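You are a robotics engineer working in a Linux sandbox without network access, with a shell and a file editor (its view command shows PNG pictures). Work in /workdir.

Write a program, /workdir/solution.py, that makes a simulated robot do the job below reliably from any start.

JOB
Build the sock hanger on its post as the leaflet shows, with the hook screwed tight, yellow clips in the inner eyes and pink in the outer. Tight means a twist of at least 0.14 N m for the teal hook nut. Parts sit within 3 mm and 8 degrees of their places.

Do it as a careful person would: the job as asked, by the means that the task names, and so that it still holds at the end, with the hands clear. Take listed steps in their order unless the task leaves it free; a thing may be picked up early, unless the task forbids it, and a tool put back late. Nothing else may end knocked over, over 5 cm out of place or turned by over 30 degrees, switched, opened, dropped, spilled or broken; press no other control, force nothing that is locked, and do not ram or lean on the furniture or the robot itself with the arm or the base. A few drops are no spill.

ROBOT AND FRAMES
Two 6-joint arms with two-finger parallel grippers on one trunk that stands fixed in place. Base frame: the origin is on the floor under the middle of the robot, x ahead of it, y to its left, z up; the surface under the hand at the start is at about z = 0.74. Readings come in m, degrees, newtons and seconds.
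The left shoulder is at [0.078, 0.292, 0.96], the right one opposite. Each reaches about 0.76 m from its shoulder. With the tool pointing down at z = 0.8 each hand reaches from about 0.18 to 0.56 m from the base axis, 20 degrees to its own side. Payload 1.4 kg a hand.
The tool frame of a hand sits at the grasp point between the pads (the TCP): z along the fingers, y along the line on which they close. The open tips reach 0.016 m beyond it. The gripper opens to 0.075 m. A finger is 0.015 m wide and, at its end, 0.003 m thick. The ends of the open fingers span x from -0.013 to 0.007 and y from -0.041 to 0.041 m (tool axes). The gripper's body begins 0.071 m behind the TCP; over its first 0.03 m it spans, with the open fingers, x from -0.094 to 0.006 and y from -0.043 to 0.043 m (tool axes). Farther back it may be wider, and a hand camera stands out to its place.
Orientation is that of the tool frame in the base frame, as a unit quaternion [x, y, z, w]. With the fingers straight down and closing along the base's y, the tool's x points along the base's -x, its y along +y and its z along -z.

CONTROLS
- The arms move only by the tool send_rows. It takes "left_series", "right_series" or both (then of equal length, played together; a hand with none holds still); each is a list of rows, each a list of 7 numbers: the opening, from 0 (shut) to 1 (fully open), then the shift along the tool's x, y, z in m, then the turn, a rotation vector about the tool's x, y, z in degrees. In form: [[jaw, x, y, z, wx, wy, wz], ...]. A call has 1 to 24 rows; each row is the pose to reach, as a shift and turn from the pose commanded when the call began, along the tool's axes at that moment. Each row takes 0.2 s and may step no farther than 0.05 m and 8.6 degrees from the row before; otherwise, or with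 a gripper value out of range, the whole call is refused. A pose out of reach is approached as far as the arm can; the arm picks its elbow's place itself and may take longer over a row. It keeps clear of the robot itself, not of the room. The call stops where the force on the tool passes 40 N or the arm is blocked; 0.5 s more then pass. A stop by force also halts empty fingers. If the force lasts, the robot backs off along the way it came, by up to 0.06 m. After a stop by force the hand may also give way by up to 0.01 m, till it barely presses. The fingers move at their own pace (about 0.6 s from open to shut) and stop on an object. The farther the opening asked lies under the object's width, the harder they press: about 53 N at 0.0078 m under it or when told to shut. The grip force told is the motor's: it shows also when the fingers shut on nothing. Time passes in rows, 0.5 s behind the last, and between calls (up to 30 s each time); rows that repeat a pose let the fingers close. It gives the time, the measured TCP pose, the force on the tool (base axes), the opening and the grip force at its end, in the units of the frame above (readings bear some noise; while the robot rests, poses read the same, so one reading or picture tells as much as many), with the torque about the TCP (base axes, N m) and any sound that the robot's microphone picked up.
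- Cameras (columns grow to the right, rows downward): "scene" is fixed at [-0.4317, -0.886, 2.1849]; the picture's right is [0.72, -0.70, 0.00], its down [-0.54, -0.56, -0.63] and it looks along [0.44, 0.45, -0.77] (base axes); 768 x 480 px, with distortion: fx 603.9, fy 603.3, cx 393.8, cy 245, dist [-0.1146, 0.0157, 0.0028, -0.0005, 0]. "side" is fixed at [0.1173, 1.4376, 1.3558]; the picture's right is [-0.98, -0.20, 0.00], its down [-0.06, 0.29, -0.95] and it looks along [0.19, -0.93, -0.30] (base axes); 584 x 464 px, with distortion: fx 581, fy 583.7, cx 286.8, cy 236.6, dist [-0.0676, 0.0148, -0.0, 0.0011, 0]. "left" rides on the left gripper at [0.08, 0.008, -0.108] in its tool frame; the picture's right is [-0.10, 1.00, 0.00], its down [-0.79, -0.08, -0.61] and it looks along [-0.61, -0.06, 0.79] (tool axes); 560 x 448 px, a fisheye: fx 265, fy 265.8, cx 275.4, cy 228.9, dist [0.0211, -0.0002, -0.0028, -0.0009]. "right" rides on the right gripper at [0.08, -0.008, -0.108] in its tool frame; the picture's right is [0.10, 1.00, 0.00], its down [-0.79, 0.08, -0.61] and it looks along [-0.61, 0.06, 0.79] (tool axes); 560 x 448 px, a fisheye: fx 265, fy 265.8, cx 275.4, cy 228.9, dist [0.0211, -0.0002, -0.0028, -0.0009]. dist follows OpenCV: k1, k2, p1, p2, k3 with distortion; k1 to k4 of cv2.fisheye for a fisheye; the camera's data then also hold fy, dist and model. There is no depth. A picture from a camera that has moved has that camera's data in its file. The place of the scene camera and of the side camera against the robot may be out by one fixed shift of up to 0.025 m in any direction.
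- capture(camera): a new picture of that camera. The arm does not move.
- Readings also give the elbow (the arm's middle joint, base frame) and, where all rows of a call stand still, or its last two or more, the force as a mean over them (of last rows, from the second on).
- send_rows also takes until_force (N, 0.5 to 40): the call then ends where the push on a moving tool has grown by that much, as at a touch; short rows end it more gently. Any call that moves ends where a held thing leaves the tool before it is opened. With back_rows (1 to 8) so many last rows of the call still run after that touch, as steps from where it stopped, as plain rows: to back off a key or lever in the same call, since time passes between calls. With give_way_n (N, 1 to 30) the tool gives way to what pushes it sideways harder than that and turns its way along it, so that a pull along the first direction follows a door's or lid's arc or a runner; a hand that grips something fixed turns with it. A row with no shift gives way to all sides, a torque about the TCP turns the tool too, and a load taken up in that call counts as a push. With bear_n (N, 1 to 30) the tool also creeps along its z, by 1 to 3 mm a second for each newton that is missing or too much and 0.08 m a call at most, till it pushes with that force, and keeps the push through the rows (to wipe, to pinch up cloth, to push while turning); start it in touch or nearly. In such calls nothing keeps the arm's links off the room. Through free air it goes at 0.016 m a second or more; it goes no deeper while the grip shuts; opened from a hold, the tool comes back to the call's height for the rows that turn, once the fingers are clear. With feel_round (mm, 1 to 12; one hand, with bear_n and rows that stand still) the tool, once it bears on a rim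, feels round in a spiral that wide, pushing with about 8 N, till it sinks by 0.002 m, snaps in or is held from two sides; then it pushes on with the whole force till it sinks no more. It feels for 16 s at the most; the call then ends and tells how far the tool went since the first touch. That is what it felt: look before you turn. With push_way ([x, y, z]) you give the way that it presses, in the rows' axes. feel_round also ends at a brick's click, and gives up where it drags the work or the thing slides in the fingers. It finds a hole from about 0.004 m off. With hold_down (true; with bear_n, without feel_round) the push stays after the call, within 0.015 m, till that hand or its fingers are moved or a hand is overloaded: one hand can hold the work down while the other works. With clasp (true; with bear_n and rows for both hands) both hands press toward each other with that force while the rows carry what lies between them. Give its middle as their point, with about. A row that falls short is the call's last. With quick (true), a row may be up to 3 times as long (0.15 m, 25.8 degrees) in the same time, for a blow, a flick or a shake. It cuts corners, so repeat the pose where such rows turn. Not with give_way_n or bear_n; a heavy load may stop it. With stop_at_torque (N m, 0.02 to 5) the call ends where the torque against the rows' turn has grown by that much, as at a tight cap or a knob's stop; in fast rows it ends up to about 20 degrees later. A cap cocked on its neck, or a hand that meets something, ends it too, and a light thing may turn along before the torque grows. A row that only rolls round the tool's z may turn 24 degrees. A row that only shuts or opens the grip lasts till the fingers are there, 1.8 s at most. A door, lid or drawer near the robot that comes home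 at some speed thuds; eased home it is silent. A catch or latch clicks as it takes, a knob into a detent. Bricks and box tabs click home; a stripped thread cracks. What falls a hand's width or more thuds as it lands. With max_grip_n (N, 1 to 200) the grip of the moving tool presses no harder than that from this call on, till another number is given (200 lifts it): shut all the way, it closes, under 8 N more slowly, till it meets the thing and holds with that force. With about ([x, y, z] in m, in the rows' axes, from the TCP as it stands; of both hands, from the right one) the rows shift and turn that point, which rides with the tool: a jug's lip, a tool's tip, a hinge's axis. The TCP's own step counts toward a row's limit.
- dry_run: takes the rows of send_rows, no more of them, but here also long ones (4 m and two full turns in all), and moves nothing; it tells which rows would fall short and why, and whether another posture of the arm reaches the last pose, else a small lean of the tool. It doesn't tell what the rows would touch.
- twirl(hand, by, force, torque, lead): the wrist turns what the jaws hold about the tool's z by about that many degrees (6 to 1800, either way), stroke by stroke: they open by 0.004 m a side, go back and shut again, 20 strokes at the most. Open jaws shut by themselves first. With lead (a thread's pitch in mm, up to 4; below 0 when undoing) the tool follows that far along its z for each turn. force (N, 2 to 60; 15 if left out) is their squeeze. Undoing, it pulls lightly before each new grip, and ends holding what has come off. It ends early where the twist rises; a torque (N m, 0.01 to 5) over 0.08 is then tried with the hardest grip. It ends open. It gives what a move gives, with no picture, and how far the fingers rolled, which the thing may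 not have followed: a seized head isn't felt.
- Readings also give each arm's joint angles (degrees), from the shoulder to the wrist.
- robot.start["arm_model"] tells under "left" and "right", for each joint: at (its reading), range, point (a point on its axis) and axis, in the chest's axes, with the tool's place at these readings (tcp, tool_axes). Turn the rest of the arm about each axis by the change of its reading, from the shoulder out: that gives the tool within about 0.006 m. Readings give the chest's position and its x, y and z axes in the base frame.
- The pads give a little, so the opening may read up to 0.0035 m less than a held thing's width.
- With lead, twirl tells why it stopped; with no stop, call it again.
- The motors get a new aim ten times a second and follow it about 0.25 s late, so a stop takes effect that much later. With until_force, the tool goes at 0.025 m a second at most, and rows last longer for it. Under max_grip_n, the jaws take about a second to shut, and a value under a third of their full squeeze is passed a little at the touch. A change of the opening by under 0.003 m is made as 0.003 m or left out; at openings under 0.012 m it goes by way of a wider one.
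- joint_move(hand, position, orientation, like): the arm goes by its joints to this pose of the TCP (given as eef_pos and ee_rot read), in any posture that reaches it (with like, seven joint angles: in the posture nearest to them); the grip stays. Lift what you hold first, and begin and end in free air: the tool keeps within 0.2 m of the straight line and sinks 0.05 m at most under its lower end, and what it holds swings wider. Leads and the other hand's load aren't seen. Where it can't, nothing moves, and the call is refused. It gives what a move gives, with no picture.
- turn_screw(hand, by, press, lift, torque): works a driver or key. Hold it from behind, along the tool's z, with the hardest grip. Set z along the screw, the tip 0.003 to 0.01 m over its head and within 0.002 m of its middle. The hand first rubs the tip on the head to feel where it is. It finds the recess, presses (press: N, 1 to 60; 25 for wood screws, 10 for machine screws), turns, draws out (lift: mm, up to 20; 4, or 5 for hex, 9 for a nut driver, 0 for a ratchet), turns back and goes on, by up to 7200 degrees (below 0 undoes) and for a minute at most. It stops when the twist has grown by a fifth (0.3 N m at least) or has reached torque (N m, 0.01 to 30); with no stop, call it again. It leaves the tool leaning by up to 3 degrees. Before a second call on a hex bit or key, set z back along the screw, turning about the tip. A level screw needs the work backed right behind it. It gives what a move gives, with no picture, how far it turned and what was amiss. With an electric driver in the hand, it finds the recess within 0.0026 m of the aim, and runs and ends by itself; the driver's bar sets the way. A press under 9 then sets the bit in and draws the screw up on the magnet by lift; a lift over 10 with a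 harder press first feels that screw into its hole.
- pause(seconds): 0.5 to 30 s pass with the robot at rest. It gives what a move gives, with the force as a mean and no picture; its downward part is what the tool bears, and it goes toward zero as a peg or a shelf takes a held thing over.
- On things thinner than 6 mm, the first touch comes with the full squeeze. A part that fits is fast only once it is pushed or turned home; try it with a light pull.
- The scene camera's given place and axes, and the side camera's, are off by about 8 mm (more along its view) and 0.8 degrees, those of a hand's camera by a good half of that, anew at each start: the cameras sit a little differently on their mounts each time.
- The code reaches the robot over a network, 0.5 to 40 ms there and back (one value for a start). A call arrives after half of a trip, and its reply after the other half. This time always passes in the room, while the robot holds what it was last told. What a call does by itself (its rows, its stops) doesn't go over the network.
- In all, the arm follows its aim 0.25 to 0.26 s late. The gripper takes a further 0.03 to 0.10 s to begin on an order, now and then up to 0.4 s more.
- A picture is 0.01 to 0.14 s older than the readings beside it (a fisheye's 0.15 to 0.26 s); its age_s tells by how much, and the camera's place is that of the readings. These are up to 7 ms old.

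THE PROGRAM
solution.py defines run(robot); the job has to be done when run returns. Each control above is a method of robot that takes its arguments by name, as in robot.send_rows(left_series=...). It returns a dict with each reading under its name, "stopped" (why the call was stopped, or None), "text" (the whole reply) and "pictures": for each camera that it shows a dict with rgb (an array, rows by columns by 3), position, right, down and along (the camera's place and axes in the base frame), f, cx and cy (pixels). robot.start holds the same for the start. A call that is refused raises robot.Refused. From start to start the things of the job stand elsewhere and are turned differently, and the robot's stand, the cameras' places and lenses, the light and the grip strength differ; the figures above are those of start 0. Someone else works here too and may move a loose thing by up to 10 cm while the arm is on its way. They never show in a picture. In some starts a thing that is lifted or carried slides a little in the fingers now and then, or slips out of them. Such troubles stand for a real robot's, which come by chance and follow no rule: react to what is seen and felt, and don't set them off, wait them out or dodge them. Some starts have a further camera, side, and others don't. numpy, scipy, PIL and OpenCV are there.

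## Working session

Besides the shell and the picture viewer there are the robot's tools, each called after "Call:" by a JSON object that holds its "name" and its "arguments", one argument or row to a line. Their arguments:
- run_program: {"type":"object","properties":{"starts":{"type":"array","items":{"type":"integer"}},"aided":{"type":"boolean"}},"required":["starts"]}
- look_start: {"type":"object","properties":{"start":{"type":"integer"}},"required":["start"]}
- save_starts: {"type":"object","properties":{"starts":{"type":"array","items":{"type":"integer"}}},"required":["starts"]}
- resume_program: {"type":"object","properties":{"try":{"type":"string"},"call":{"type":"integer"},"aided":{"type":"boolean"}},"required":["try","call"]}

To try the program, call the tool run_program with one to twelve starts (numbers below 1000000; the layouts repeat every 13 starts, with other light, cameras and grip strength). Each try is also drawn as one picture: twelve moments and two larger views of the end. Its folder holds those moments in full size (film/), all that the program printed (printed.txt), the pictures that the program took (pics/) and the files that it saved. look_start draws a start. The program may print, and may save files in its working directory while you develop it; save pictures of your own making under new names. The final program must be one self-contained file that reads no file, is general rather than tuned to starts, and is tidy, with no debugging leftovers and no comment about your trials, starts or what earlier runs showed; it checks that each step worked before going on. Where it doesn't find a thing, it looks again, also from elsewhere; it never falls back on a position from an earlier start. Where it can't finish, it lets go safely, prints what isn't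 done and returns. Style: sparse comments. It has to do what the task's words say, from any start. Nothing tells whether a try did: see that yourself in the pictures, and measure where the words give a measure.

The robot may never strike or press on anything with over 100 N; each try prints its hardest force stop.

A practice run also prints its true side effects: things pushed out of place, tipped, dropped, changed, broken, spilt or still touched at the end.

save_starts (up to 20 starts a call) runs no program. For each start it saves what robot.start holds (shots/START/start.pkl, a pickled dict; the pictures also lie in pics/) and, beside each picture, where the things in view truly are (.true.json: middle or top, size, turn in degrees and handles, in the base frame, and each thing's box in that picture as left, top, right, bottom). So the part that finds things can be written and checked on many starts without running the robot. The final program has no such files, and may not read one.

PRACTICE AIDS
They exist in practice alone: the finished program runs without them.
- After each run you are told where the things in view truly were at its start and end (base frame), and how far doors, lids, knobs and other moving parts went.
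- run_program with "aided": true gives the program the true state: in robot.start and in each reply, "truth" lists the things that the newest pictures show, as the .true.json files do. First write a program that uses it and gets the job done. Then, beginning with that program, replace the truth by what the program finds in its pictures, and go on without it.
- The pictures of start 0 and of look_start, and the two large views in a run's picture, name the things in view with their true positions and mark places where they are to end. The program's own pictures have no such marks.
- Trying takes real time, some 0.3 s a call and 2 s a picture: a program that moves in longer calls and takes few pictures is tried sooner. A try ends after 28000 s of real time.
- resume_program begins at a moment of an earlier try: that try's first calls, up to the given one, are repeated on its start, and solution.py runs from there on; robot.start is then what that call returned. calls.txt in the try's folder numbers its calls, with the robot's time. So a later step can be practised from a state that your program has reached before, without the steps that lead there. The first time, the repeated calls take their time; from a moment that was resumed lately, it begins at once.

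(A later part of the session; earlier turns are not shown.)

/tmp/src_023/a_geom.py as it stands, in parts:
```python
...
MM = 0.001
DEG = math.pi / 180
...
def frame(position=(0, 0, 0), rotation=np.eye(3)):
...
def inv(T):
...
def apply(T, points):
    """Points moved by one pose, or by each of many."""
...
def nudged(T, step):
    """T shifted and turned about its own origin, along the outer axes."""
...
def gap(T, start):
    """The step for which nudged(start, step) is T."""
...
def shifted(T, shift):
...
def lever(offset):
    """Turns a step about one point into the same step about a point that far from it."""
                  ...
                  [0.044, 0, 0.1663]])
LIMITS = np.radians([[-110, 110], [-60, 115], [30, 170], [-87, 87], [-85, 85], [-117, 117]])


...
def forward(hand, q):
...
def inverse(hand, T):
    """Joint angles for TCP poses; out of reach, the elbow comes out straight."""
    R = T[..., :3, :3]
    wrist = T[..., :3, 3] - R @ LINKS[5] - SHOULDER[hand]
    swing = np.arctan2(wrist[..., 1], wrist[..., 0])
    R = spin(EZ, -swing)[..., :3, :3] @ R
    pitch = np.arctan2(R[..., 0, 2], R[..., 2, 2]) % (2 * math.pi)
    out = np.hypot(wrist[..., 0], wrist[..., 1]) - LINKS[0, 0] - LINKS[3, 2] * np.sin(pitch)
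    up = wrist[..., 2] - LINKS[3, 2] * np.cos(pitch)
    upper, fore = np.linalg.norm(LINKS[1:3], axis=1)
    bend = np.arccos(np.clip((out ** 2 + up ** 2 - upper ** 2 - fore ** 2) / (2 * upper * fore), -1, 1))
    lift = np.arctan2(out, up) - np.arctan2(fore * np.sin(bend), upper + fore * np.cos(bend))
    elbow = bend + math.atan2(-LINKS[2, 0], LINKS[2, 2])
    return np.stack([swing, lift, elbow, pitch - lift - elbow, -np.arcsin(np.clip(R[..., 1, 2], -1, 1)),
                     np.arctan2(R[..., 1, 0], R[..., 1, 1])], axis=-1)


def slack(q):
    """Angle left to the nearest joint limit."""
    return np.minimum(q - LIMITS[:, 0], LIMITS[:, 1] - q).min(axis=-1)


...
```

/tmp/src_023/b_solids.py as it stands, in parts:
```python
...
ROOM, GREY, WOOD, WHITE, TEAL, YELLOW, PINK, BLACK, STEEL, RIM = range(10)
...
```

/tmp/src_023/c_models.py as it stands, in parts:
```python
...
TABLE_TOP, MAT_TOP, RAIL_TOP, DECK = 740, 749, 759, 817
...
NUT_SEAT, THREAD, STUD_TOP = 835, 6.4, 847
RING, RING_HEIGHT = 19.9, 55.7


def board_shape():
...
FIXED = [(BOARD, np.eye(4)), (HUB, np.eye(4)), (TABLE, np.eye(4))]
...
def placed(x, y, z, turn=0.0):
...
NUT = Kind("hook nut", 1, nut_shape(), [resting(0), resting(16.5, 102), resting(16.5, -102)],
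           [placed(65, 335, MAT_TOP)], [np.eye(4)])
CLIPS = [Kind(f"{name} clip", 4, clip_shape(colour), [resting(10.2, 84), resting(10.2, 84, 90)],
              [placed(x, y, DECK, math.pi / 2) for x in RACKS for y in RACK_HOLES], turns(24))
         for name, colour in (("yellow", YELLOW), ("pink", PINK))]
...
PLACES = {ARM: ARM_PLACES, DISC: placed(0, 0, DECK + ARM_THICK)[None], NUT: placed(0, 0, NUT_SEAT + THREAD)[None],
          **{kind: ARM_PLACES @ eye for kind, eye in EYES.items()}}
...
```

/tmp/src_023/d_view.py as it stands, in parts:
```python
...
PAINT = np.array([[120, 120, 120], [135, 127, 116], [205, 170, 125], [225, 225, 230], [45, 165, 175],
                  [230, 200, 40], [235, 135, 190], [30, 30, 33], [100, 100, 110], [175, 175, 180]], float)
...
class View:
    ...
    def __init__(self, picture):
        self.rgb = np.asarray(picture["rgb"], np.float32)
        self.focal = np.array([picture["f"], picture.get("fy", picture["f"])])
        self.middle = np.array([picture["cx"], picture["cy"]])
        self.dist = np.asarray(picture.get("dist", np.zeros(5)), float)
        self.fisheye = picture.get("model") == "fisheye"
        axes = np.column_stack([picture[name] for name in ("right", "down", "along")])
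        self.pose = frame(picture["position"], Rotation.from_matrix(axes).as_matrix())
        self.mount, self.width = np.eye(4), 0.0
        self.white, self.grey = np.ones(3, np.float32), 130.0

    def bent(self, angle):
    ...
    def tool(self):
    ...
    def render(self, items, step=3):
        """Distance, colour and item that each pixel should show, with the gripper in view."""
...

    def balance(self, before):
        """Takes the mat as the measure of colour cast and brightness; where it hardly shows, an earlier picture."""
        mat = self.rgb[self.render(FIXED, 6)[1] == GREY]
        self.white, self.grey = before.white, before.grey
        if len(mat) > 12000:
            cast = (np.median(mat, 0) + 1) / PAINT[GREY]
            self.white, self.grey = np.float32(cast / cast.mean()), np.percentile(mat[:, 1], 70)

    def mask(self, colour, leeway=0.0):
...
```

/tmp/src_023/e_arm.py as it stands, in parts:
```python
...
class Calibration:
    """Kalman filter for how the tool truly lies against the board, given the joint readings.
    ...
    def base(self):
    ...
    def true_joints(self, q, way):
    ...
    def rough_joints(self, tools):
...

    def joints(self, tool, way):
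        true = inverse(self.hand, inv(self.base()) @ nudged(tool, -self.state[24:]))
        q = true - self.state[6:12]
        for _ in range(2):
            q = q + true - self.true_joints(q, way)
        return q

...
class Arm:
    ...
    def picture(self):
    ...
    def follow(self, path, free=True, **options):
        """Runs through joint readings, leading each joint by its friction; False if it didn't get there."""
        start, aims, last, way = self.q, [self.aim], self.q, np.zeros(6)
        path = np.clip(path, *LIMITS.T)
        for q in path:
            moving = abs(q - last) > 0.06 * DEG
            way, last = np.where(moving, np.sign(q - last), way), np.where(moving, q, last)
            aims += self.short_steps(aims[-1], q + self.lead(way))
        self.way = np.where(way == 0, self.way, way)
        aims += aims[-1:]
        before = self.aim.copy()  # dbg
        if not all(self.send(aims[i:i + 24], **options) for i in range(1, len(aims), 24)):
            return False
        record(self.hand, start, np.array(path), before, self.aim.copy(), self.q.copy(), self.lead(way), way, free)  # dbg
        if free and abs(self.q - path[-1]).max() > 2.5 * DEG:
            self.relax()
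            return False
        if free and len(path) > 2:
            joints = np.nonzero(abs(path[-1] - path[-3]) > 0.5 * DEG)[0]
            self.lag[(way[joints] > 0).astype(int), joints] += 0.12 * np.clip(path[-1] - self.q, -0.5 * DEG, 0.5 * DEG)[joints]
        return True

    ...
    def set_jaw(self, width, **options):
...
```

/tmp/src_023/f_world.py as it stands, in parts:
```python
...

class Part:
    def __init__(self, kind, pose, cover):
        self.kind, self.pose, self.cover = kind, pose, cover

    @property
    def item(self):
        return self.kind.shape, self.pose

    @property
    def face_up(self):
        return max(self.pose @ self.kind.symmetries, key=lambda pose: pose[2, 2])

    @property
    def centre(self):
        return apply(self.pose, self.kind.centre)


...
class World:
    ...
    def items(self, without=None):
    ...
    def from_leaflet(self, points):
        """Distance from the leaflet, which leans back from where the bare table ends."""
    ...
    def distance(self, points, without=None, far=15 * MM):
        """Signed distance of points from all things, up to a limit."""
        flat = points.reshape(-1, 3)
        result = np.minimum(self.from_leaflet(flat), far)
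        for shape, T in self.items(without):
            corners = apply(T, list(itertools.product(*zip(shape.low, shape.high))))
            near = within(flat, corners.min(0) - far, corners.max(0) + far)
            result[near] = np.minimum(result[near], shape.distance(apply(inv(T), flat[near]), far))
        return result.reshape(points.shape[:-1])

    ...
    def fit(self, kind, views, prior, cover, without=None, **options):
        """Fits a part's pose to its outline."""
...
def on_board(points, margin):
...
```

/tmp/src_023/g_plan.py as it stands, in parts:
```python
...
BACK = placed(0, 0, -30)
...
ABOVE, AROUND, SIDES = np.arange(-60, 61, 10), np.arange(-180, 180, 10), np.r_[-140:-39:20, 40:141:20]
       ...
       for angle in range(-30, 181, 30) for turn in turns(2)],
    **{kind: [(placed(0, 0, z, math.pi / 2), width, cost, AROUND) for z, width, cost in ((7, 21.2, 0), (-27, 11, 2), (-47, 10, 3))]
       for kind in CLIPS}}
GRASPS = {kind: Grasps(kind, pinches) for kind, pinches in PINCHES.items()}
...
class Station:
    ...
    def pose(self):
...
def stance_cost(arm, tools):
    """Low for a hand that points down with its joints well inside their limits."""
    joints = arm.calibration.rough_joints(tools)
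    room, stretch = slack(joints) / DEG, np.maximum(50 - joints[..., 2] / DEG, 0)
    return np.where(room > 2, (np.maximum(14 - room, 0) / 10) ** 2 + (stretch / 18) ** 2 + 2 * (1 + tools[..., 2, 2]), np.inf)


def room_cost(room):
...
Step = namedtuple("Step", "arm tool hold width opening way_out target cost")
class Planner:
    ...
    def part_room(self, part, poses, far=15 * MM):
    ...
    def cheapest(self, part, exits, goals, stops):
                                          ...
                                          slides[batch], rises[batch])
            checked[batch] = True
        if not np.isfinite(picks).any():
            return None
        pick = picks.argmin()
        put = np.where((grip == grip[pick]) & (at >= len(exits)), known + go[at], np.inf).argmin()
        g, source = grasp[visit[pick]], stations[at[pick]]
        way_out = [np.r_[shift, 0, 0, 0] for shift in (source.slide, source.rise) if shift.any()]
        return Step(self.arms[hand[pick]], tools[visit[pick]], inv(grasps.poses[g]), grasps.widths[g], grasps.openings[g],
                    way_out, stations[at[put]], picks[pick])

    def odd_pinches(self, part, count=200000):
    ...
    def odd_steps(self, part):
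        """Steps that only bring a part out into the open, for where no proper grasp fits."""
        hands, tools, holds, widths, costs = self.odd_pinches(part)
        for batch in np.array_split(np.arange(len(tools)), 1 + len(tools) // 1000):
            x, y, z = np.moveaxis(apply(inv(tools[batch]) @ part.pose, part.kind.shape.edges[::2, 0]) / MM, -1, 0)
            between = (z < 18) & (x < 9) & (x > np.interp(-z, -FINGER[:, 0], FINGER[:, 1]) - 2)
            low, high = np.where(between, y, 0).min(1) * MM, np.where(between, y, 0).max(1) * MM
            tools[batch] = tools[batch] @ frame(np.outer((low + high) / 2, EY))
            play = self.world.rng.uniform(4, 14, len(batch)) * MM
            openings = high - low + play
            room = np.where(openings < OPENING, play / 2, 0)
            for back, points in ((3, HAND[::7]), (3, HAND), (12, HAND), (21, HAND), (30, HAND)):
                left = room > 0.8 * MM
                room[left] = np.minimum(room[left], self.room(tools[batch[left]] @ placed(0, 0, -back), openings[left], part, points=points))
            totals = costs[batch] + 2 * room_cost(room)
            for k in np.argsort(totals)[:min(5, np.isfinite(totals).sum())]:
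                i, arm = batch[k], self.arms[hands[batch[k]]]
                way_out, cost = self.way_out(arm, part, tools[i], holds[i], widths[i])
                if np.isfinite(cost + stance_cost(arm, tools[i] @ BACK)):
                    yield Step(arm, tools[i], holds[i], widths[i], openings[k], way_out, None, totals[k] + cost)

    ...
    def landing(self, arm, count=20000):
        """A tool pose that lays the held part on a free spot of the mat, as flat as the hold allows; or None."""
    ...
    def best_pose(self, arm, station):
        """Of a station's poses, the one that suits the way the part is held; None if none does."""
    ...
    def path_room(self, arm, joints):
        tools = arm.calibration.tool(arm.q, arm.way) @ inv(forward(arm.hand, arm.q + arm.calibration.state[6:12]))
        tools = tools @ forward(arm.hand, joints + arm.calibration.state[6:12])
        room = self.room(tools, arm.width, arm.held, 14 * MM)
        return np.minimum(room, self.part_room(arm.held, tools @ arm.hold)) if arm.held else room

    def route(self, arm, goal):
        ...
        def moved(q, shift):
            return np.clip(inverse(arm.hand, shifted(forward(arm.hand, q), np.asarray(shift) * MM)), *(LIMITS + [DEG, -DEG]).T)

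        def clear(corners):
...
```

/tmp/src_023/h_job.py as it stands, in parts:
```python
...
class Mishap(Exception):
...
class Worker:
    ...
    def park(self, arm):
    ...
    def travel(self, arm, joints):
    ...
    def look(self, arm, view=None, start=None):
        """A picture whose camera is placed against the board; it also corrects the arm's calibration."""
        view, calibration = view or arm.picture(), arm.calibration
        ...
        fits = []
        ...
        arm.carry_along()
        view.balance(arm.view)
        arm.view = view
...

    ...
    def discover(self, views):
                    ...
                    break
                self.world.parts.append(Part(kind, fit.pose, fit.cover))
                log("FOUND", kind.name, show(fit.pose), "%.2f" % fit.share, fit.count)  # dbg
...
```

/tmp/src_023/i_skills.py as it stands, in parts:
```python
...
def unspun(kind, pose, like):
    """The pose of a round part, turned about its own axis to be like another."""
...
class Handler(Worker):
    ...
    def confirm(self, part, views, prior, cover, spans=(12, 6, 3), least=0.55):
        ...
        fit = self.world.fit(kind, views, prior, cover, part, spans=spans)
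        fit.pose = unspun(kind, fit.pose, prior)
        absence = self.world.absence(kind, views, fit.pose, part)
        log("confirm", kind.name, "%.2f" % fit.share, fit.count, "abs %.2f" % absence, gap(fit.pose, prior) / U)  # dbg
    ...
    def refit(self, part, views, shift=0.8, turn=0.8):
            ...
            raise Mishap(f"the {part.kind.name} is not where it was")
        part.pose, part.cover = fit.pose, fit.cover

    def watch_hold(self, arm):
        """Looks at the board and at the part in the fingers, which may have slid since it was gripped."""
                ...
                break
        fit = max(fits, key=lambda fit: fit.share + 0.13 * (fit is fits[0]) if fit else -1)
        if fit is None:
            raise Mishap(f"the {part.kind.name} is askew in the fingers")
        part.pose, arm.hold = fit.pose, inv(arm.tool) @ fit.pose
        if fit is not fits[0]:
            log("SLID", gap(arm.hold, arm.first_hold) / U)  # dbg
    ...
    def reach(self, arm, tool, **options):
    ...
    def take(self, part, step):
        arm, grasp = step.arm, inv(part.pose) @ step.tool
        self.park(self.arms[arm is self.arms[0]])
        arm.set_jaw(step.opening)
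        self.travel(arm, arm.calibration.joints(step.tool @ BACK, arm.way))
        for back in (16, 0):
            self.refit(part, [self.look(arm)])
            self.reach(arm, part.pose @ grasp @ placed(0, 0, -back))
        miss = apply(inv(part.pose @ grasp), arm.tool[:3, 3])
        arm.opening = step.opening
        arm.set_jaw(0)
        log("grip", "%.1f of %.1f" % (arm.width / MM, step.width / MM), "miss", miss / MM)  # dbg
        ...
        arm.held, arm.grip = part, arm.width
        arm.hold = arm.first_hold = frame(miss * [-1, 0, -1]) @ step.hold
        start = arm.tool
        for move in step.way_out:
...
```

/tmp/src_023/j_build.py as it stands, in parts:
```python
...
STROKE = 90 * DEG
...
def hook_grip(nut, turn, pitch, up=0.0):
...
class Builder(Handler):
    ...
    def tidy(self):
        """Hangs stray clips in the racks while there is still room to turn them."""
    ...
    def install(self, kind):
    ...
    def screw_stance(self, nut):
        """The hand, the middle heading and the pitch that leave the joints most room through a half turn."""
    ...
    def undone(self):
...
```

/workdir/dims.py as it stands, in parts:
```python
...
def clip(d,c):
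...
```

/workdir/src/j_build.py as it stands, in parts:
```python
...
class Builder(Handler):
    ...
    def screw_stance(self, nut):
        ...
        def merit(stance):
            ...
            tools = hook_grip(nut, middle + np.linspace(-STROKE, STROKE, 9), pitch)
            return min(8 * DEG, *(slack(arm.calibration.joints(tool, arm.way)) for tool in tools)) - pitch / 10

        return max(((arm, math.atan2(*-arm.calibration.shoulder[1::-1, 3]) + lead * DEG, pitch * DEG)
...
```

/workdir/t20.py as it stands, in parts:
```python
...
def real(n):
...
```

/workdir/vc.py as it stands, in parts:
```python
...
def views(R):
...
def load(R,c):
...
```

```bash
cd /workdir; python3 - <<'E'
import re
def sub(f,a,b,n=1):
    t=open('src/'+f).read();assert t.count(a)>=1,(f,a);assert n!=1 or t.count(a)==1,(f,a,t.count(a));open('src/'+f,'w').write(t.replace(a,b))
# A
sub('a_geom.py','''LIMITS = np.radians([[-110, 110], [-60, 115], [30, 170], [-87, 87], [-85, 85], [-117, 117]])
''','''LIMITS = np.radians([[-110, 110], [-60, 115], [21, 170], [-87, 87], [-85, 85], [-117, 117]])
TRUE_LIMITS = np.radians([[-120, 120], [-80, 118], [0, 175], [-91, 91], [-88, 88], [-119, 119]])
''')
sub('a_geom.py','''"""Joint angles for TCP poses; out of reach, the elbow comes out straight."""''','''"""Joint angles for TCP poses; out of reach, the elbow comes out more than straight."""''')
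sub('a_geom.py','''    bend = np.arccos(np.clip((out ** 2 + up ** 2 - upper ** 2 - fore ** 2) / (2 * upper * fore), -1, 1))
''','''    cosine = (out ** 2 + up ** 2 - upper ** 2 - fore ** 2) / (2 * upper * fore)
    bend, beyond = np.arccos(np.clip(cosine, -1, 1)), np.arccosh(np.maximum(cosine, 1))
''')
sub('a_geom.py','''    return np.stack([swing, lift, elbow, pitch - lift - elbow, -np''','''    return np.stack([swing, lift, elbow - beyond, pitch - lift - elbow, -np''')
sub('a_geom.py','''def slack(q):
    """Angle left to the nearest joint limit."""
    return np.minimum(q - LIMITS[:, 0], LIMITS[:, 1] - q).min(axis=-1)
''','''def slack(q, limits=LIMITS):
    """Angle left to the nearest joint limit."""
    return np.minimum(q - limits[:, 0], limits[:, 1] - q).min(axis=-1)


def trunk_room(tools):
    """Room between the hand and the robot's own stand and shoulders."""
    spheres = np.array([(-34, 25, -48, 36), (-34, -25, -48, 36), (94, 0, -123, 5), (8, 39, 8, 2), (8, -39, 8, 2)]) * MM
    x, y, z = np.moveaxis(apply(tools, spheres[:, :3]), -1, 0)
    stand = np.linalg.norm(np.maximum([x - 0.164, abs(y) - 0.435, z - 0.865], 0), axis=0)
    shoulder = np.linalg.norm([x - 0.06, abs(y) - 0.3, np.maximum(z - 0.975, 0)], axis=0) - 0.063
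    return (np.minimum(stand, shoulder) - spheres[:, 3]).min(-1)
''')
sub('e_arm.py','''    def joints(self, tool, way):
''','''    def bent_joints(self, tools):
        """How the joints truly stand, given that the TCP reads about right in the middle of the workspace."""
        middle = np.radians([0, 35, 85, 55, 0, 0])
        shift = (forward(self.hand, middle) - forward(self.hand, self.true_joints(middle, 0)))[:3, 3]
        return inverse(self.hand, shifted(inv(self.base()) @ tools, shift))

    def bounded(self, q):
        """Joint readings near the given ones that the arm can take up."""
        for _ in range(3):
            q = np.clip(q, *(LIMITS + [DEG, -DEG]).T)
            true = self.bent_joints(self.tool(q, 0))
            q = q + np.clip(true, *(TRUE_LIMITS + [2 * DEG, -2 * DEG]).T) - true
        return np.clip(q, *(LIMITS + [DEG, -DEG]).T)

    def joints(self, tool, way):
''')
sub('e_arm.py','''        if free and abs(self.q - path[-1]).max() > 2.5 * DEG:
''','''        miss = gap(forward(self.hand, self.q), forward(self.hand, path[-1]))
        if free and (np.linalg.norm(miss[:3]) > 13 * MM or np.linalg.norm(miss[3:]) > 3 * DEG):
''')
sub('g_plan.py','''    joints = arm.calibration.rough_joints(tools)
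    room, stretch = slack(joints) / DEG, np.maximum(50 - joints[..., 2] / DEG, 0)
    return np.where(room > 2, (np.maximum(14 - room, 0) / 10) ** 2 + (stretch / 18) ** 2 + 2 * (1 + tools[..., 2, 2]), np.inf)
''','''    read, true = arm.calibration.rough_joints(tools), arm.calibration.bent_joints(tools)
    room = np.minimum(slack(read), slack(true, TRUE_LIMITS)) / DEG
    cost = np.where(room > 2, (np.maximum(14 - room, 0) / 10) ** 2 + 2 * (1 + tools[..., 2, 2]), np.inf)
    cost += (np.maximum(50 - np.minimum(read[..., 2], true[..., 2] + 12 * DEG) / DEG, 0) / 18) ** 2
    near = np.isfinite(cost) & (tools[..., 0, 3] - arm.calibration.shoulder[0, 3] < 0.3)
    cost[near] += room_cost((trunk_room(forward(arm.hand, read[near])) - 4 * MM) / 3.5)
    return cost
''')
sub('g_plan.py','''        return np.minimum(room, self.part_room(arm.held, tools @ arm.hold)) if arm.held else room
''','''        room = np.minimum(room, trunk_room(forward(arm.hand, joints)))
        return np.minimum(room, self.part_room(arm.held, tools @ arm.hold)) if arm.held else room
''')
sub('g_plan.py','''            return np.clip(inverse(arm.hand, shifted(forward(arm.hand, q), np.asarray(shift) * MM)), *(LIMITS + [DEG, -DEG]).T)
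''','''            return arm.calibration.bounded(inverse(arm.hand, shifted(forward(arm.hand, q), np.asarray(shift) * MM)))
''')
sub('j_build.py','''            return min(8 * DEG, *(slack(arm.calibration.joints(tool, arm.way)) for tool in tools)) - pitch / 10
''','''            return min(8 * DEG, *(slack(arm.calibration.joints(tool, arm.way)) for tool in tools),
                       *slack(arm.calibration.bent_joints(tools), TRUE_LIMITS)) - pitch / 10
''')
# C
sub('f_world.py','''        result = np.minimum(self.from_leaflet(flat), far)
''','''        result = np.minimum(np.minimum(self.from_leaflet(flat), flat[:, 1] - AIRER), far)
''')
sub('c_models.py','''RING, RING_HEIGHT = 19.9, 55.7
''','''RING, RING_HEIGHT = 19.9, 55.7
AIRER = -535 * MM
''')
# F
sub('g_plan.py','''    **{kind: [(placed(0, 0, z, math.pi / 2), width, cost, AROUND) for z, width, cost in ((7, 21.2, 0), (-27, 11, 2), (-47, 10, 3))]
       for kind in CLIPS}}''','''    **{kind: [(placed(0, 0, z, math.pi / 2), width, cost, AROUND) for z, width, cost in ((7, 21.2, 0), (-27, 11, 2), (-47, 10, 3))]
       + [(placed(0, 0, z, math.pi / 2), 21.2, cost, ABOVE) for z, cost in ((9, 0), (10.5, 0.7))] for kind in CLIPS}}''')
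sub('g_plan.py','''            totals = costs[batch] + 2 * room_cost(room)
''','''            left = room > 0.8 * MM
            room[left] = np.minimum(room[left], self.room(tools[batch[left]], (high - low)[left], part) + 0.5 * MM)
            totals = costs[batch] + 2 * room_cost(room)
''')
# G
sub('d_view.py','''        self.white, self.grey = np.ones(3, np.float32), 130.0
''','''        self.white, self.grey, self.casts = np.ones(3, np.float32), 130.0, []
''')
sub('d_view.py','''        """Takes the mat as the measure of colour cast and brightness; where it hardly shows, an earlier picture."""
        mat = self.rgb[self.render(FIXED, 6)[1] == GREY]
        self.white, self.grey = before.white, before.grey
        if len(mat) > 12000:
            cast = (np.median(mat, 0) + 1) / PAINT[GREY]
            self.white, self.grey = np.float32(cast / cast.mean()), np.percentile(mat[:, 1], 70)
''','''        """Takes the mat, in this picture and the earlier ones, as the measure of colour cast and brightness."""
        mat = self.rgb[self.render(FIXED, 6)[1] == GREY]
        self.white, self.grey, self.casts = before.white, before.grey, before.casts
        if len(mat) > 12000:
            cast = (np.median(mat, 0) + 1) / PAINT[GREY]
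            self.casts = self.casts + [cast / cast.mean()]
            self.white, self.grey = np.float32(np.median(self.casts[:15], 0)), np.percentile(mat[:, 1], 70)
''')
E
python3 - <<'E'
import sys;sys.path.insert(0,'/workdir')
from vc import *
for R in sorted(glob.glob('/workdir/runs/023*')):
    V=views(R);W={0:[],1:[]}
    for c,f in V.items():
        v=pickle.load(open(f,'rb'));W[int(v.mount[1,3]>0)].append(np.r_[v.white,v.grey])
    for h in W:
        w=np.array(W[h]);print(R[-10:],h,len(w),'first15',np.median(w[:15],0),'all',np.median(w,0),'p5/95',np.percentile(w,5,0),np.percentile(w,95,0))
E
```

```text
023_start3 0 48 first15 [  1.06   1.03   0.92 137.  ] all [  1.06   1.02   0.92 135.5 ] p5/95 [  1.04   1.     0.9  123.18] [  1.08   1.03   0.94 148.65]
023_start3 1 5 first15 [  0.96   1.06   0.98 149.  ] all [  0.96   1.06   0.98 149.  ] p5/95 [  0.93   1.03   0.96 130.  ] [  1.01   1.08   1.   158.4 ]
023_start4 0 254 first15 [  0.97   0.98   1.04 118.  ] all [  0.98   0.98   1.04 120.  ] p5/95 [  0.9    0.97   1.03 105.  ] [  0.99   1.02   1.08 134.  ]
023_start4 1 33 first15 [  0.95   1.01   1.04 151.  ] all [  0.97   1.     1.03 152.  ] p5/95 [  0.91   0.99   1.01 141.8 ] [  1.     1.03   1.06 161.6 ]
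023_start7 0 220 first15 [  0.99   1.01   1.   161.  ] all [  0.99   1.01   1.   159.  ] p5/95 [  0.93   1.     0.99 146.  ] [  1.01   1.04   1.04 175.  ]
023_start7 1 18 first15 [  0.97   1.02   1.01 152.  ] all [  0.97   1.02   1.01 152.  ] p5/95 [  0.9    1.01   0.99 139.85] [  0.99   1.06   1.04 159.3 ]
023_start9 0 242 first15 [  1.04   0.98   0.98 120.  ] all [  1.03   0.99   0.98 117.  ] p5/95 [  0.96   0.98   0.96 104.  ] [  1.06   1.02   1.02 127.  ]
023_start9 1 44 first15 [  0.89   1.02   1.08 122.  ] all [  0.92   1.01   1.07 119.5 ] p5/95 [  0.86   1.     1.06 108.  ] [  0.93   1.03   1.11 128.85]
```

```bash
cd /workdir; cat > ed.py <<'E'
def sub(f,a,b,n=1):
    t=open('/workdir/src/'+f).read();assert t.count(a)>=1,(f,a);assert n!=1 or t.count(a)==1,(f,a,t.count(a));open('/workdir/src/'+f,'w').write(t.replace(a,b))
E
python3 - <<'E'
from ed import sub
sub('d_view.py','def balance(self, before):','def balance(self, before, items):')
sub('d_view.py','self.render(FIXED, 6)[1] == GREY','self.render(items, 6)[1] == GREY')
sub('d_view.py','self.casts[:15]','self.casts')
sub('h_job.py','view.balance(arm.view)','view.balance(arm.view, self.world.items())')
# E
sub('f_world.py','''class Part:
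''','''def supported(kind, pose, cover):
    """Raises a fitted pose that is sunk into a seat or the mat, the way in which the fit is least sure."""
    seats = np.concatenate([kind.stows, PLACES[kind][:4 * (kind is not NUT)]])
    middles, middle = apply(seats, kind.centre[None])[:, 0], apply(pose, kind.centre)
    seated = np.linalg.norm(middles - middle, axis=1) < 8 * MM
    point = middle if seated.any() else min(apply(pose, kind.skin), key=lambda point: point[2])
    floor = middles[seated][0, 2] if seated.any() else (MAT_TOP if on_board(point, -5 * MM) else TABLE_TOP) * MM
    height = lever(point - pose[:3, 3])[2]
    return nudged(pose, cover @ height / (height @ cover @ height) * np.clip(floor - point[2], 0, 4 * MM))


class Part:
''')
sub('i_skills.py','''        fit.pose = unspun(kind, fit.pose, prior)
        absence''','''        absence''')
sub('i_skills.py','''        part.pose, part.cover = fit.pose, fit.cover

''','''        part.pose, part.cover = supported(part.kind, fit.pose, fit.cover), fit.cover

''')
sub('h_job.py','Part(kind, fit.pose, fit.cover)','Part(kind, supported(kind, fit.pose, fit.cover), fit.cover)')
# D
sub('i_skills.py','''        fit = max(fits, key=lambda fit: fit.share + 0.13 * (fit is fits[0]) if fit else -1)
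        if fit is None:
            raise Mishap(f"the {part.kind.name} is askew in the fingers")
        part.pose, arm.hold = fit.pose, inv(arm.tool) @ fit.pose
''','''        fit = max(fits, key=lambda fit: fit.share + max(0.15, 7 / (fit.total + 1)) * (fit is fits[0]) if fit else -1)
        if fit is None:
            raise Mishap(f"the {part.kind.name} is askew in the fingers")
        part.pose = unspun(part.kind, fit.pose, pose)
        arm.hold = inv(arm.tool) @ part.pose
''')
sub('i_skills.py','''        arm, grasp = step.arm, inv(part.pose) @ step.tool
        self.park(self.arms[arm is self.arms[0]])
        arm.set_jaw(step.opening)
        self.travel(arm, arm.calibration.joints(step.tool @ BACK, arm.way))
        for back in (16, 0):
            self.refit(part, [self.look(arm)])
            self.reach(arm, part.pose @ grasp @ placed(0, 0, -back))
        miss = apply(inv(part.pose @ grasp), arm.tool[:3, 3])
        arm.opening = step.opening
''','''        arm, planned = step.arm, part.pose
        self.park(self.arms[arm is self.arms[0]])
        arm.set_jaw(step.opening)
        self.travel(arm, arm.calibration.joints(step.tool @ BACK, arm.way))
        for back in (16, 0, 10, 0):
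            self.refit(part, [self.look(arm)])
            tool = unspun(part.kind, part.pose, planned) @ inv(planned) @ step.tool
            self.reach(arm, tool @ placed(0, 0, -back))
            miss = apply(inv(tool), arm.tool[:3, 3])
            if np.linalg.norm(miss) < 1.8 * MM:
                break
        arm.opening = step.opening
''')
sub('i_skills.py','''        arm.hold = arm.first_hold = frame(miss * [-1, 0, -1]) @ step.hold
''','''        turn = inv(unspun(part.kind, part.pose, planned)) @ part.pose
        arm.hold = arm.first_hold = frame(miss * [-1, 0, -1]) @ step.hold @ turn
''')
sub('g_plan.py','''        return Step(self.arms[hand[pick]], tools[visit[pick]], inv(grasps.poses[g]), grasps.widths[g], grasps.openings[g],
                    way_out, stations[at[put]], picks[pick])
''','''        tool = tools[visit[pick]]
        hold = inv(tool) @ part.pose if part.kind in CLIPS else inv(grasps.poses[g])
        return Step(self.arms[hand[pick]], tool, hold, grasps.widths[g], grasps.openings[g], way_out, stations[at[put]], picks[pick])
''')
E
cat t17.py | head -30; for r in runs/023*; do grep -h " grip " $r/log.txt | sed -E 's/.*miss//' | tr -d '[]' | awk '{n=sqrt($1*$1+$2*$2+$3*$3); printf "%.1f ", n}'; echo; done
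```

```text
import time;t=time.time()
from u import *
from g_plan import *
from t5h import HUB as HUBS
import mock
print(time.time()-t,{k.name:len(g.poses) for k,g in GRASPS.items()},len(HAND),len(HAND_CORNERS))
def desc(T):
    z=T[:3,2];return 'at %s tilt %.0f head %.0f'%((T[:3,3]/MM).round(),math.acos(min(1,-z[2]))/DEG,math.atan2(-T[0,1],T[1,1])/DEG)
def setup(n,parts):
    class R: start=pickle.load(open(f'shots/{n}/start.pkl','rb'))
    A=[Arm(R,h) for h in HANDS]
    for a in A: a.calibration=Calibration(a.hand,frame(HUBS[n]))
    W=World();W.foot=W.foot+.02;K=mock.kinds();W.parts=[Part(K[k],T,None) for k,T in parts]
    return W,Planner(W,A)
def solve(W,P,part,goals):
    for i in range(4):
        t=time.time();s=P.first_step(part,goals)
        if s is None: print('  ',part.kind.name,'NONE',show(part.pose));return False
        G=inv(part.pose)@s.tool;s.arm.held,s.arm.hold,s.arm.width=part,inv(G),s.width;T=P.best_pose(s.arm,s.target,s.opening);s.arm.held=None
        if T is None: print('no best pose');return False
        print('  ',part.kind.name[:6],s.arm.hand[0],'c%.1f'%s.cost,'w%.0f/%.0f'%(s.width/MM,s.opening/MM),desc(s.tool),'slide' if s.source.slide.any() else '','->',desc(T@G),'GOAL' if s.target in goals else 'up%.1f'%T[2,2],'%.1fs'%(time.time()-t))
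        part.pose=T
        if s.target in goals: return True
if __name__=='__main__':
  for n in map(int,sys.argv[1:]):
    f=f'/tmp/parts{n}.pkl';W,P=setup(n,pickle.load(open(f,'rb')) if n in(1,2,4) else mock.nominal());print('layout',n)
    for p in W.parts:
        if p.kind in CLIPS and apart(p.kind,p.kind.stows,p.pose).min()>.008: solve(W,P,p,P.stows(p))
    for k in KINDS:
        for p in sorted([p for p in W.parts if p.kind is k],key=lambda p:p.pose[1,3])[:4 if k is ARM else 1]:
1.0 0.5 0.6 0.9 17.5 
1.8 2.2 1.4 2.2 0.8 0.7 3.2 1.4 1.7 2.7 4.5 1.7 1.4 2.8 2.1 0.6 1.2 0.6 1.1 1.0 2.5 1.1 1.1 0.8 0.5 0.8 
1.3 0.4 2.5 0.8 1.0 3.6 1.6 1.0 0.8 3.5 1.9 1.3 1.9 1.6 1.2 1.1 1.3 1.5 0.8 1.1 0.9 
1.5 8.1 1.0 1.2 1.8 1.2 0.8 0.8 1.7 1.0 0.7 1.5 2.5 2.3 1.0 1.0 0.9 1.7 2.3 3.3 3.3 1.5 1.2 1.3 2.4 1.5 2.6 
```

```bash
cd /workdir; for r in runs/023*; do grep -h -E " (grip|STEP) " $r/log.txt | paste - - | sed -E 's/^ *[0-9]+ //; s/t[0-9]+ //g; s/\[[^]]*\] z\[[^]]*\] x\[[^]]*\]//g; s/ +/ /g; s/STEP //' | cut -c1-150; echo; done
```

```text
c37 yellow clip right at [ -57. -174. 770.] tilt 12 head 58 c9.9 	 220 c46 grip 20.1 of 21.2 miss [ 0.6 0.7 -0.4]
c66 pink clip right at [ 45. -161. 766.] tilt 3 head 72 c4.0 None	 354 c76 grip 9.9 of 9.8 miss [-0.1 -0.2 -0.4]
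c88 pink clip right at [-141. -32. 773.] tilt 8 head 52 c15.7 	 418 c95 grip 20.1 of 21.2 miss [0.1 0.1 0.6]
c106 pink clip right at [-126. -54. 770.] tilt 13 head 90 c8.6 	 481 c113 grip 20.1 of 21.2 miss [-0. 0.9 -0. ]
c137 pink clip right at [ -60. -334. 770.] tilt 19 head -100 c4.2 None	 608 c146 STEP pink clip right at [ -60. -335. 771.] tilt 19 head -97 c6.9 None
c158 pink clip right at [ -61. -332. 769.] tilt 15 head 83 c5.7 None	 744 c169 STEP pink clip right at [ -65. -360. 769.] tilt 20 head -97 c7.2 None
c183 pink clip right at [ -59. -332. 770.] tilt 18 head 93 c8.8 None	 882 c192 STEP pink clip right at [ -62. -355. 768.] tilt 15 head 80 c6.5 None
c202 grip 0.0 of 12.2 miss [ 0.6 -4.3 -17. ]	

c87 yellow clip right at [ 36. -264. 830.] tilt 38 head 8 c19.9 	 404 c94 grip 20.2 of 21.2 miss [ 1.6 -0.2 -0.7]
c109 yellow clip right at [-123. -117. 769.] tilt 23 head 89 c11.1 	 492 c116 grip 20.2 of 21.2 miss [0.7 2.1 0.3]
c143 pink clip right at [ 64. -176. 770.] tilt 15 head 49 c20.7 	 654 c161 STEP pink clip right at [ 62. -280. 768.] tilt 23 head 73 c12.5 
c169 grip 20.2 of 21.2 miss [ 0.6 0.7 -1.1]	 776 c192 pink clip right at [ 52. -193. 769.] tilt 6 head 29 c21.5 
c202 grip 10.6 of 11.0 miss [-0.1 -1.1 -1.9]	 881 c222 pink clip right at [ -9. -96. 771.] tilt 4 head -33 c16.7 
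c229 grip 20.2 of 21.2 miss [ 0.5 -0.4 -0.4]	 949 c241 pink clip right at [-125. -54. 771.] tilt 13 head 90 c9.5 
c248 grip 20.2 of 21.2 miss [-0.5 0.5 0. ]	1052 c266 pink clip right at [ -38. -254. 771.] tilt 37 head -12 c9.0 None
c274 grip 20.2 of 21.2 miss [-3. -0.1 -1.2]	1145 c287 pink clip right at [-101. -14. 771.] tilt 7 head 117 c16.0 
c295 grip 20.2 of 21.2 miss [-0.4 -1.3 -0.2]	1194 c307 pink clip right at [-137. -54. 769.] tilt 24 head 121 c8.9 
c315 grip 20.2 of 21.2 miss [ 0.3 1.7 -0.1]	1307 c359 hanger arm right at [-108. 199. 771.] tilt 20 head -0 c6.2 
c368 grip 13.1 of 14.0 miss [-1.1 1.3 -2.1]	1348 c380 hanger arm right at [-108. 256. 771.] tilt 20 head -0 c6.2 
c387 grip 13.1 of 14.0 miss [-4. 2.1 -0.3]	1389 c400 hanger arm right at [-108. 313. 770.] tilt 20 head -0 c6.8 
c407 grip 13.1 of 14.0 miss [-0.5 -0. -1.6]	1437 c422 hanger arm left at [-54. 370. 771.] tilt 0 head -0 c14.8 
c432 grip 13.1 of 14.0 miss [0.5 1.3 0.3]	1474 c442 hanger arm right at [-111. 313. 777.] tilt 0 head 180 c8.9 
c450 grip 13.0 of 14.0 miss [-0.4 -1.9 -2. ]	1538 c469 clamp disc right at [ 63. 232. 773.] tilt 30 head 62 c7.8 
c476 grip 54.9 of 57.0 miss [-1.2 -0.3 -1.7]	1594 c493 hook nut left at [112. 274. 774.] tilt 16 head 11 c14.9 
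c501 grip 26.5 of 27.6 miss [ 0.4 0. -0.5]	1636 c511 hook nut left at [-77. 325. 770.] tilt 30 head -90 c7.6 
c518 grip 26.5 of 27.6 miss [-0.2 -0.5 1.1]	2208 c650 yellow clip right at [ -94. -314. 834.] tilt 0 head -51 c8.6 
c657 grip 20.0 of 21.2 miss [ 0.3 -0.3 0.4]	2287 c678 yellow clip right at [ -93. -205. 834.] tilt 0 head -2 c8.6 
c685 grip 20.0 of 21.2 miss [ 0.6 -0.6 -0.7]	2356 c702 yellow clip right at [ 15. -311. 834.] tilt 0 head 75 c8.9 
c708 grip 20.0 of 21.2 miss [-0. 0.1 -1. ]	2447 c728 yellow clip right at [ 15. -365. 834.] tilt 0 head 83 c9.3 
c735 grip 29.2 of 21.2 miss [-0.5 0.2 2.4]	2503 c746 yellow clip right at [ 9. -372. 829.] tilt 70 head 38 c11.3 
c755 grip 20.0 of 21.2 miss [-0.5 0.9 0.3]	2647 c782 pink clip right at [ -95. -260. 835.] tilt 1 head -35 c8.5 
c789 grip 20.0 of 21.2 miss [ 0.6 -0.4 0.8]	2720 c807 pink clip right at [ 16. -257. 834.] tilt 0 head 85 c8.6 
c814 grip 20.0 of 21.2 miss [ 0.4 -0.5 -0.4]	2784 c829 pink clip right at [ 16. -206. 834.] tilt 1 head -5 c9.3 
c835 grip 20.0 of 21.2 miss [-0.4 -0.1 -0.2]	2911 c869 pink clip right at [-103. -371. 829.] tilt 70 head 26 c11.1 
c877 grip 20.0 of 21.2 miss [-0.4 -0.5 -0.4]	

c35 hanger arm right at [-108. 370. 771.] tilt 20 head -0 c6.0 	 210 c44 grip 13.2 of 14.0 miss [-1. -0.4 -0.7]
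c55 hanger arm right at [-108. 199. 771.] tilt 20 head 0 c6.1 	 261 c62 grip 13.2 of 14.0 miss [ 0.4 0. -0.1]
c88 hanger arm right at [-48. 256. 771.] tilt 0 head 0 c7.5 	 352 c95 grip 13.2 of 14.0 miss [ 0.4 -1.1 2.2]
c108 hanger arm left at [-104. 313. 776.] tilt 1 head -0 c16.7 	 429 c117 grip 13.0 of 14.0 miss [ 0.2 0.2 -0.7]
c127 hanger arm right at [-74. 228. 766.] tilt 1 head 90 c9.8 	 481 c134 grip 13.2 of 14.0 miss [-0. -0.1 -1. ]
c153 clamp disc right at [ 64. 234. 774.] tilt 20 head 44 c7.6 	 555 c161 grip 54.2 of 57.0 miss [-3.5 -0.9 -0.3]
c184 hook nut left at [ 53. 409. 770.] tilt 30 head -123 c7.5 	 653 c193 grip 26.8 of 27.6 miss [-1. -1.1 -0.7]
c330 yellow clip right at [ -93. -313. 834.] tilt 0 head -2 c8.8 	1378 c338 grip 20.6 of 21.2 miss [-0.3 -0. -1. ]
c357 yellow clip right at [ -93. -205. 834.] tilt 0 head -15 c8.8 	1443 c365 grip 20.4 of 21.2 miss [-0. -0.8 -0.2]
c381 yellow clip right at [ 8. -372. 829.] tilt 70 head 30 c11.2 	1503 c389 grip 20.2 of 21.2 miss [ 0.6 -1.5 -3.1]
c413 yellow clip right at [ 15. -260. 831.] tilt 7 head -90 c4.4 None	1589 c422 grip 27.8 of 21.2 miss [ 0.3 1.1 -1.5]
c429 yellow clip right at [ 16. -256. 829.] tilt 24 head 87 c4.9 None	1616 c436 grip 27.8 of 21.2 miss [-0.6 0.4 -1.1]
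c443 yellow clip right at [ 16. -258. 834.] tilt 2 head 80 c8.7 	1644 c450 grip 20.0 of 21.2 miss [ 0.8 -0.4 -1.7]
c525 yellow clip right at [-141. 29. 770.] tilt 14 head 130 c17.3 	1891 c532 grip 20.4 of 21.2 miss [-1.2 1. 0.5]
c560 yellow clip right at [ -94. -207. 834.] tilt 1 head -65 c8.9 	1973 c567 grip 20.6 of 21.2 miss [-0.6 0.1 -1. ]
c598 yellow clip right at [-52. 55. 844.] tilt 0 head 53 c8.1 	2060 c605 grip 20.6 of 21.2 miss [-0.2 -0.2 -1.1]
c623 yellow clip right at [ 52. 56. 844.] tilt 1 head 94 c8.8 	2125 c630 grip 20.4 of 21.2 miss [-0.3 -0.8 -1. ]
c657 pink clip right at [ -96. -369. 834.] tilt 0 head -126 c8.8 	2212 c666 grip 20.4 of 21.2 miss [-0.6 -0.6 1.2]
c692 pink clip right at [ -93. -259. 834.] tilt 0 head 0 c8.8 	2294 c698 grip 20.6 of 21.2 miss [ 0.4 -0.6 0.4]
c714 pink clip right at [ 16. -311. 834.] tilt 0 head 76 c20.2 	2371 c721 grip 20.4 of 21.2 miss [-0.1 0.9 0.6]
c753 pink clip right at [ -43. -133. 770.] tilt 3 head 36 c15.6 	2531 c760 grip 20.6 of 21.2 miss [-0.2 0.8 -0.4]

c34 pink clip right at [-147. -242. 770.] tilt 33 head -37 c18.9 	 195 c42 grip 19.9 of 21.2 miss [ 0.3 -1.1 0.9]
c80 yellow clip right at [ -24. -245. 766.] tilt 32 head -49 c5.3 None	 357 c88 grip 10.5 of 11.5 miss [ 2. -0.1 -7.9]
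c99 yellow clip right at [-111. 4. 771.] tilt 4 head 127 c15.8 	 422 c107 grip 19.9 of 21.2 miss [-0.3 0.9 -0.2]
c119 yellow clip right at [-136. -54. 770.] tilt 23 head 120 c8.7 	 487 c127 grip 19.9 of 21.2 miss [-1.1 0.5 0. ]
c145 hanger arm right at [-108. 256. 771.] tilt 20 head 0 c6.1 	 569 c153 grip 12.9 of 14.0 miss [-1.2 0.7 -1.2]
c165 hanger arm right at [-108. 199. 771.] tilt 20 head 0 c6.1 	 621 c172 grip 12.9 of 14.0 miss [-0.5 -0.9 0.6]
c188 hanger arm left at [-54. 370. 771.] tilt 0 head 0 c12.9 	 695 c196 grip 13.3 of 14.0 miss [0.6 0.5 0. ]
c207 hanger arm right at [-106. 200. 774.] tilt 0 head 0 c6.9 	 757 c214 grip 12.9 of 14.0 miss [-0.1 -0.6 0.5]
c241 hanger arm right at [-37. 36. 826.] tilt 9 head 135 c5.3 	 866 c247 grip 23.8 of 14.0 miss [ 0.6 -0.2 1.6]
c255 hanger arm left at [-104. 313. 776.] tilt 0 head 0 c16.9 	 918 c263 grip 12.9 of 14.0 miss [-0.2 -0.2 1. ]
c273 hanger arm left at [-75. 218. 765.] tilt 0 head -91 c2.7 None	 986 c280 grip 12.9 of 14.0 miss [ 0.4 0.4 -0.4]
c290 hanger arm left at [ -2. 229. 766.] tilt 1 head -73 c2.6 None	1047 c297 grip 12.9 of 14.0 miss [-0.2 0.4 -1.4]
c307 hanger arm right at [-81. 219. 767.] tilt 10 head 82 c10.1 	1116 c316 grip 12.9 of 14.0 miss [-0.7 -1.2 -2.1]
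c341 clamp disc left at [ 61. 239. 772.] tilt 40 head -45 c8.4 	1198 c349 grip 54.9 of 57.0 miss [ 1.5 -1.7 -0.1]
c371 hook nut left at [ 22. 371. 773.] tilt 26 head 33 c9.5 	1285 c379 grip 26.9 of 27.6 miss [ 0.1 0.3 -1. ]
c522 yellow clip right at [ -96. -315. 834.] tilt 0 head -123 c8.6 	1867 c530 grip 19.9 of 21.2 miss [-0.5 0.7 0.5]
c547 yellow clip right at [ -93. -206. 834.] tilt 0 head -25 c8.7 	1933 c553 grip 19.9 of 21.2 miss [ 0.4 -0.8 -0.3]
c574 yellow clip right at [ 14. -262. 834.] tilt 0 head -125 c9.0 	2016 c582 grip 19.9 of 21.2 miss [-1.6 0.6 0.1]
c598 yellow clip right at [ 9. -373. 829.] tilt 70 head 41 c11.5 	2080 c606 grip 19.9 of 21.2 miss [ 0.8 -1.2 -1.8]
c659 yellow clip right at [ 10. -374. 829.] tilt 71 head 45 c14.6 	2282 c667 grip 19.9 of 21.2 miss [1.9 2.4 1.3]
c705 yellow clip right at [-131. -52. 770.] tilt 14 head 86 c8.6 	2445 c713 grip 20.3 of 21.2 miss [1.1 2.7 1.6]
c754 yellow clip right at [ 9. -372. 829.] tilt 70 head 45 c17.1 	2666 c763 grip 19.9 of 21.2 miss [ 0.3 -0.5 -1.4]
c791 pink clip right at [ -94. -368. 834.] tilt 0 head -38 c8.7 	2788 c799 grip 19.9 of 21.2 miss [ 0.6 -0.9 0.5]
c824 pink clip right at [ 15. -203. 834.] tilt 0 head 96 c8.8 	2875 c830 grip 19.9 of 21.2 miss [0.1 0.3 1.3]
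c853 pink clip right at [ -98. -251. 829.] tilt 70 head -70 c11.1 	3006 c862 grip 19.9 of 21.2 miss [ 2.1 -1.2 -0.3]
c888 pink clip right at [ 14. -315. 834.] tilt 1 head -131 c19.8 	3123 c895 grip 19.9 of 21.2 miss [ 0.9 0.3 -1.2]
c911 pink clip right at [ -99. -198. 831.] tilt 61 head -60 c10.7 	3195 c918 grip 19.9 of 21.2 miss [-1. 2.2 0.9]
```

```bash
cd /workdir; python3 - <<'E'
from ed import sub
sub('i_skills.py','if np.linalg.norm(miss) < 1.8 * MM:','if np.linalg.norm(miss * [1, 0.5, 1]) < 2.2 * MM:')
E
cat > t49.py <<'E'
"""offline whole-job plan: t49.py seed layouts...  (seed>0: random joint offsets)"""
from t20 import *
import j_build
from j_build import *
REF=np.radians([0,35,85,55,0,0])
def rand_cal(a,n,rng,pitch=None):
    c=Calibration(a.hand,frame(HUBS[n]));c.state[6:12]=rng.normal(0,1,6)*np.radians([.7,1.3,2,2,2,2])
    if pitch is not None: c.state[7:10]+=(pitch*DEG-(c.true_joints(REF,0)-REF)[1:4].sum())/3
    c.state[:3]=(forward(a.hand,REF)-forward(a.hand,c.true_joints(REF,0)))[:3,3]+rng.normal(0,.003,3);return c
class B(Builder):
    def __init__(s,W,P): s.world,s.planner,s.arms,s.n,s.out=W,P,P.arms,0,[]
    def check(s,k): pass
    def survey(s,near=None): raise Mishap('survey')
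    def carry(s,part,st):
        a=st.arm;a.held,a.hold,a.width,a.opening=part,st.hold,st.width,st.opening;P=s.planner
        if st.target is None: T=P.landing(a);T=None if T is None else T@st.hold
        else: T=P.best_pose(a,st.target)
        a.held=None;s.n+=1
        if T is None: print('no pose');raise Mishap('no pose')
        t=lambda T:math.acos(min(1,-T[2,2]))/DEG
        s.out.append('%s%s%.0f>%.0f%s'%(part.kind.name.replace('hanger ','').replace('clamp ','').replace('hook ','')[0].upper(),a.hand[0],t(st.tool),t(T@inv(st.hold)),'!' if st.target is None else '.' if st.target.entries or st.target.host else '_'))
        part.pose=T
if __name__=='__main__':
  seed=float(sys.argv[1])
  for n in map(int,sys.argv[2:]):
    W,P=real(n);t=time.time()
    if seed:
        for a in P.arms: a.calibration=rand_cal(a,n,np.random.default_rng(n+int(seed*100)%977+len(a.hand)),seed)
    b=B(W,P)
    try:
        b.tidy();b.install(ARM);b.install(DISC);b.install(NUT);st=b.screw_stance(W.of(NUT)[0]);tools=hook_grip(W.of(NUT)[0],st[1]+np.linspace(-STROKE,STROKE,9),st[2])
        b.out.append('screw %s p%.0f sl%.0f/%.0f'%(st[0].hand[0],st[2]/DEG,slack(st[0].calibration.rough_joints(tools)).min()/DEG,slack(st[0].calibration.bent_joints(tools),TRUE_LIMITS).min()/DEG))
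        for k in CLIPS: b.install(k)
    except Mishap as e: b.out.append('FAIL %s %s'%(e,b.undone.__func__(type('X',(),dict(unseated=b.unseated,world=W,tight=1)))))
    print('L%d'%n,b.n,'%.0fs'%(time.time()-t),' '.join(b.out),flush=True)
E
(OMP_NUM_THREADS=1 timeout 560 python3 t49.py 0 1 2 3 4 5 6 > /tmp/a.txt 2>&1 &  OMP_NUM_THREADS=1 timeout 560 python3 t49.py 0 7 8 9 10 11 12 0 > /tmp/b.txt 2>&1; wait); cat /tmp/a.txt /tmp/b.txt
```

```text
3.110661506652832 {'hanger arm': 305, 'clamp disc': 104, 'hook nut': 2832, 'yellow clip': 802, 'pink clip': 802} 640 30
L1 13 39s Yr2>0. Ar20>20. Ar20>20. Ar1>0_ Ar0>0. Al0>0_ Ar10>10. Dr30>30. Nl5>2_ Nl32>70. screw r p20 sl6/13 Yr0>0. Yr1>0. Yr30>30. FAIL survey ['1 yellow clip(s) not in place', '4 pink clip(s) not in place']
L2 24 81s Yr36>36_ Yr24>60. Yr4>4_ Yr24>60. Yr46>46_ Yr24>60. Pr18>28! Pr12>4_ Pr24>60. Ar20>20. Ar20>20. Ar0>0. Al0>0_ Ar10>10. Dr40>40. Nl43>48. screw r p20 sl6/9 Yr0>0. Yr0>0. Yr30>30. Yr30>30. Pr2>0. Pr0>0. Pr31>30. Pr41>40.
L3 23 57s Yr12>70. Pr4>8! Pr43>50. Pr18>16! Pr7>6_ Pr24>60. Ar20>20. Ar20>20. Al0>0_ Ar10>10. Al1>0_ Ar10>10. Dr40>40. Nl39>42_ Nr32>70. screw r p20 sl14/6 Yr0>0. Yr0>0. Yr21>20. Yr30>30. Pr0>0. Pr0>0. Pr30>30. Pr40>40.
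L4 22 64s Yr13>10. Pr23>60. Pr8>8! Pr39>50. Pr29>28! Pr26>60. Ar20>20. Ar20>20. Ar20>20. Al0>0_ Ar0>0. Dr30>30. Nl15>18_ Nl32>70. screw r p20 sl14/18 Yr0>0. Yr1>0. Yr0>0. Yr0>0. Pr0>0. Pr0>0. Pr0>0. Pr20>20.
L5 20 36s Yr33>50. Pr20>28! Pr10>4_ Pr24>60. Ar20>20. Ar20>20. Ar1>0. Ar10>10_ Ar10>10. Dr20>20. Nl31>42_ Nr32>70. screw r p20 sl10/11 Yr0>0. Yr1>0. Yr22>20. Yr30>30. Pr1>0. Pr1>0. Pr30>30. Pr19>20.
L6 19 32s Pr43>40. Yr16>8! Yr7>6_ Yr24>60. Ar20>20. Ar20>20. Ar10>10. Al1>0_ Ar10>10. Dr19>20. Nl24>80. screw r p20 sl13/19 Yr0>0. Yr1>0. Yr0>0. Yr10>10. Pr0>0. Pr0>0. Pr0>0. Pr21>20.
3.0768160820007324 {'hanger arm': 305, 'clamp disc': 104, 'hook nut': 2832, 'yellow clip': 802, 'pink clip': 802} 640 30
Traceback (most recent call last):
  File "/workdir/t49.py", line 26, in <module>
    W,P=real(n);t=time.time()
        ~~~~^^^
  File "/workdir/t20.py", line 3, in real
    W,P=setup(n,pickle.load(open(f'layouts/{n}.pkl','rb')));bare,cal=pickle.load(open(f'layouts/state{n}.pkl','rb'))
                            ~~~~^^^^^^^^^^^^^^^^^^^^^^^^^
FileNotFoundError: [Errno 2] No such file or directory: 'layouts/7.pkl'
```

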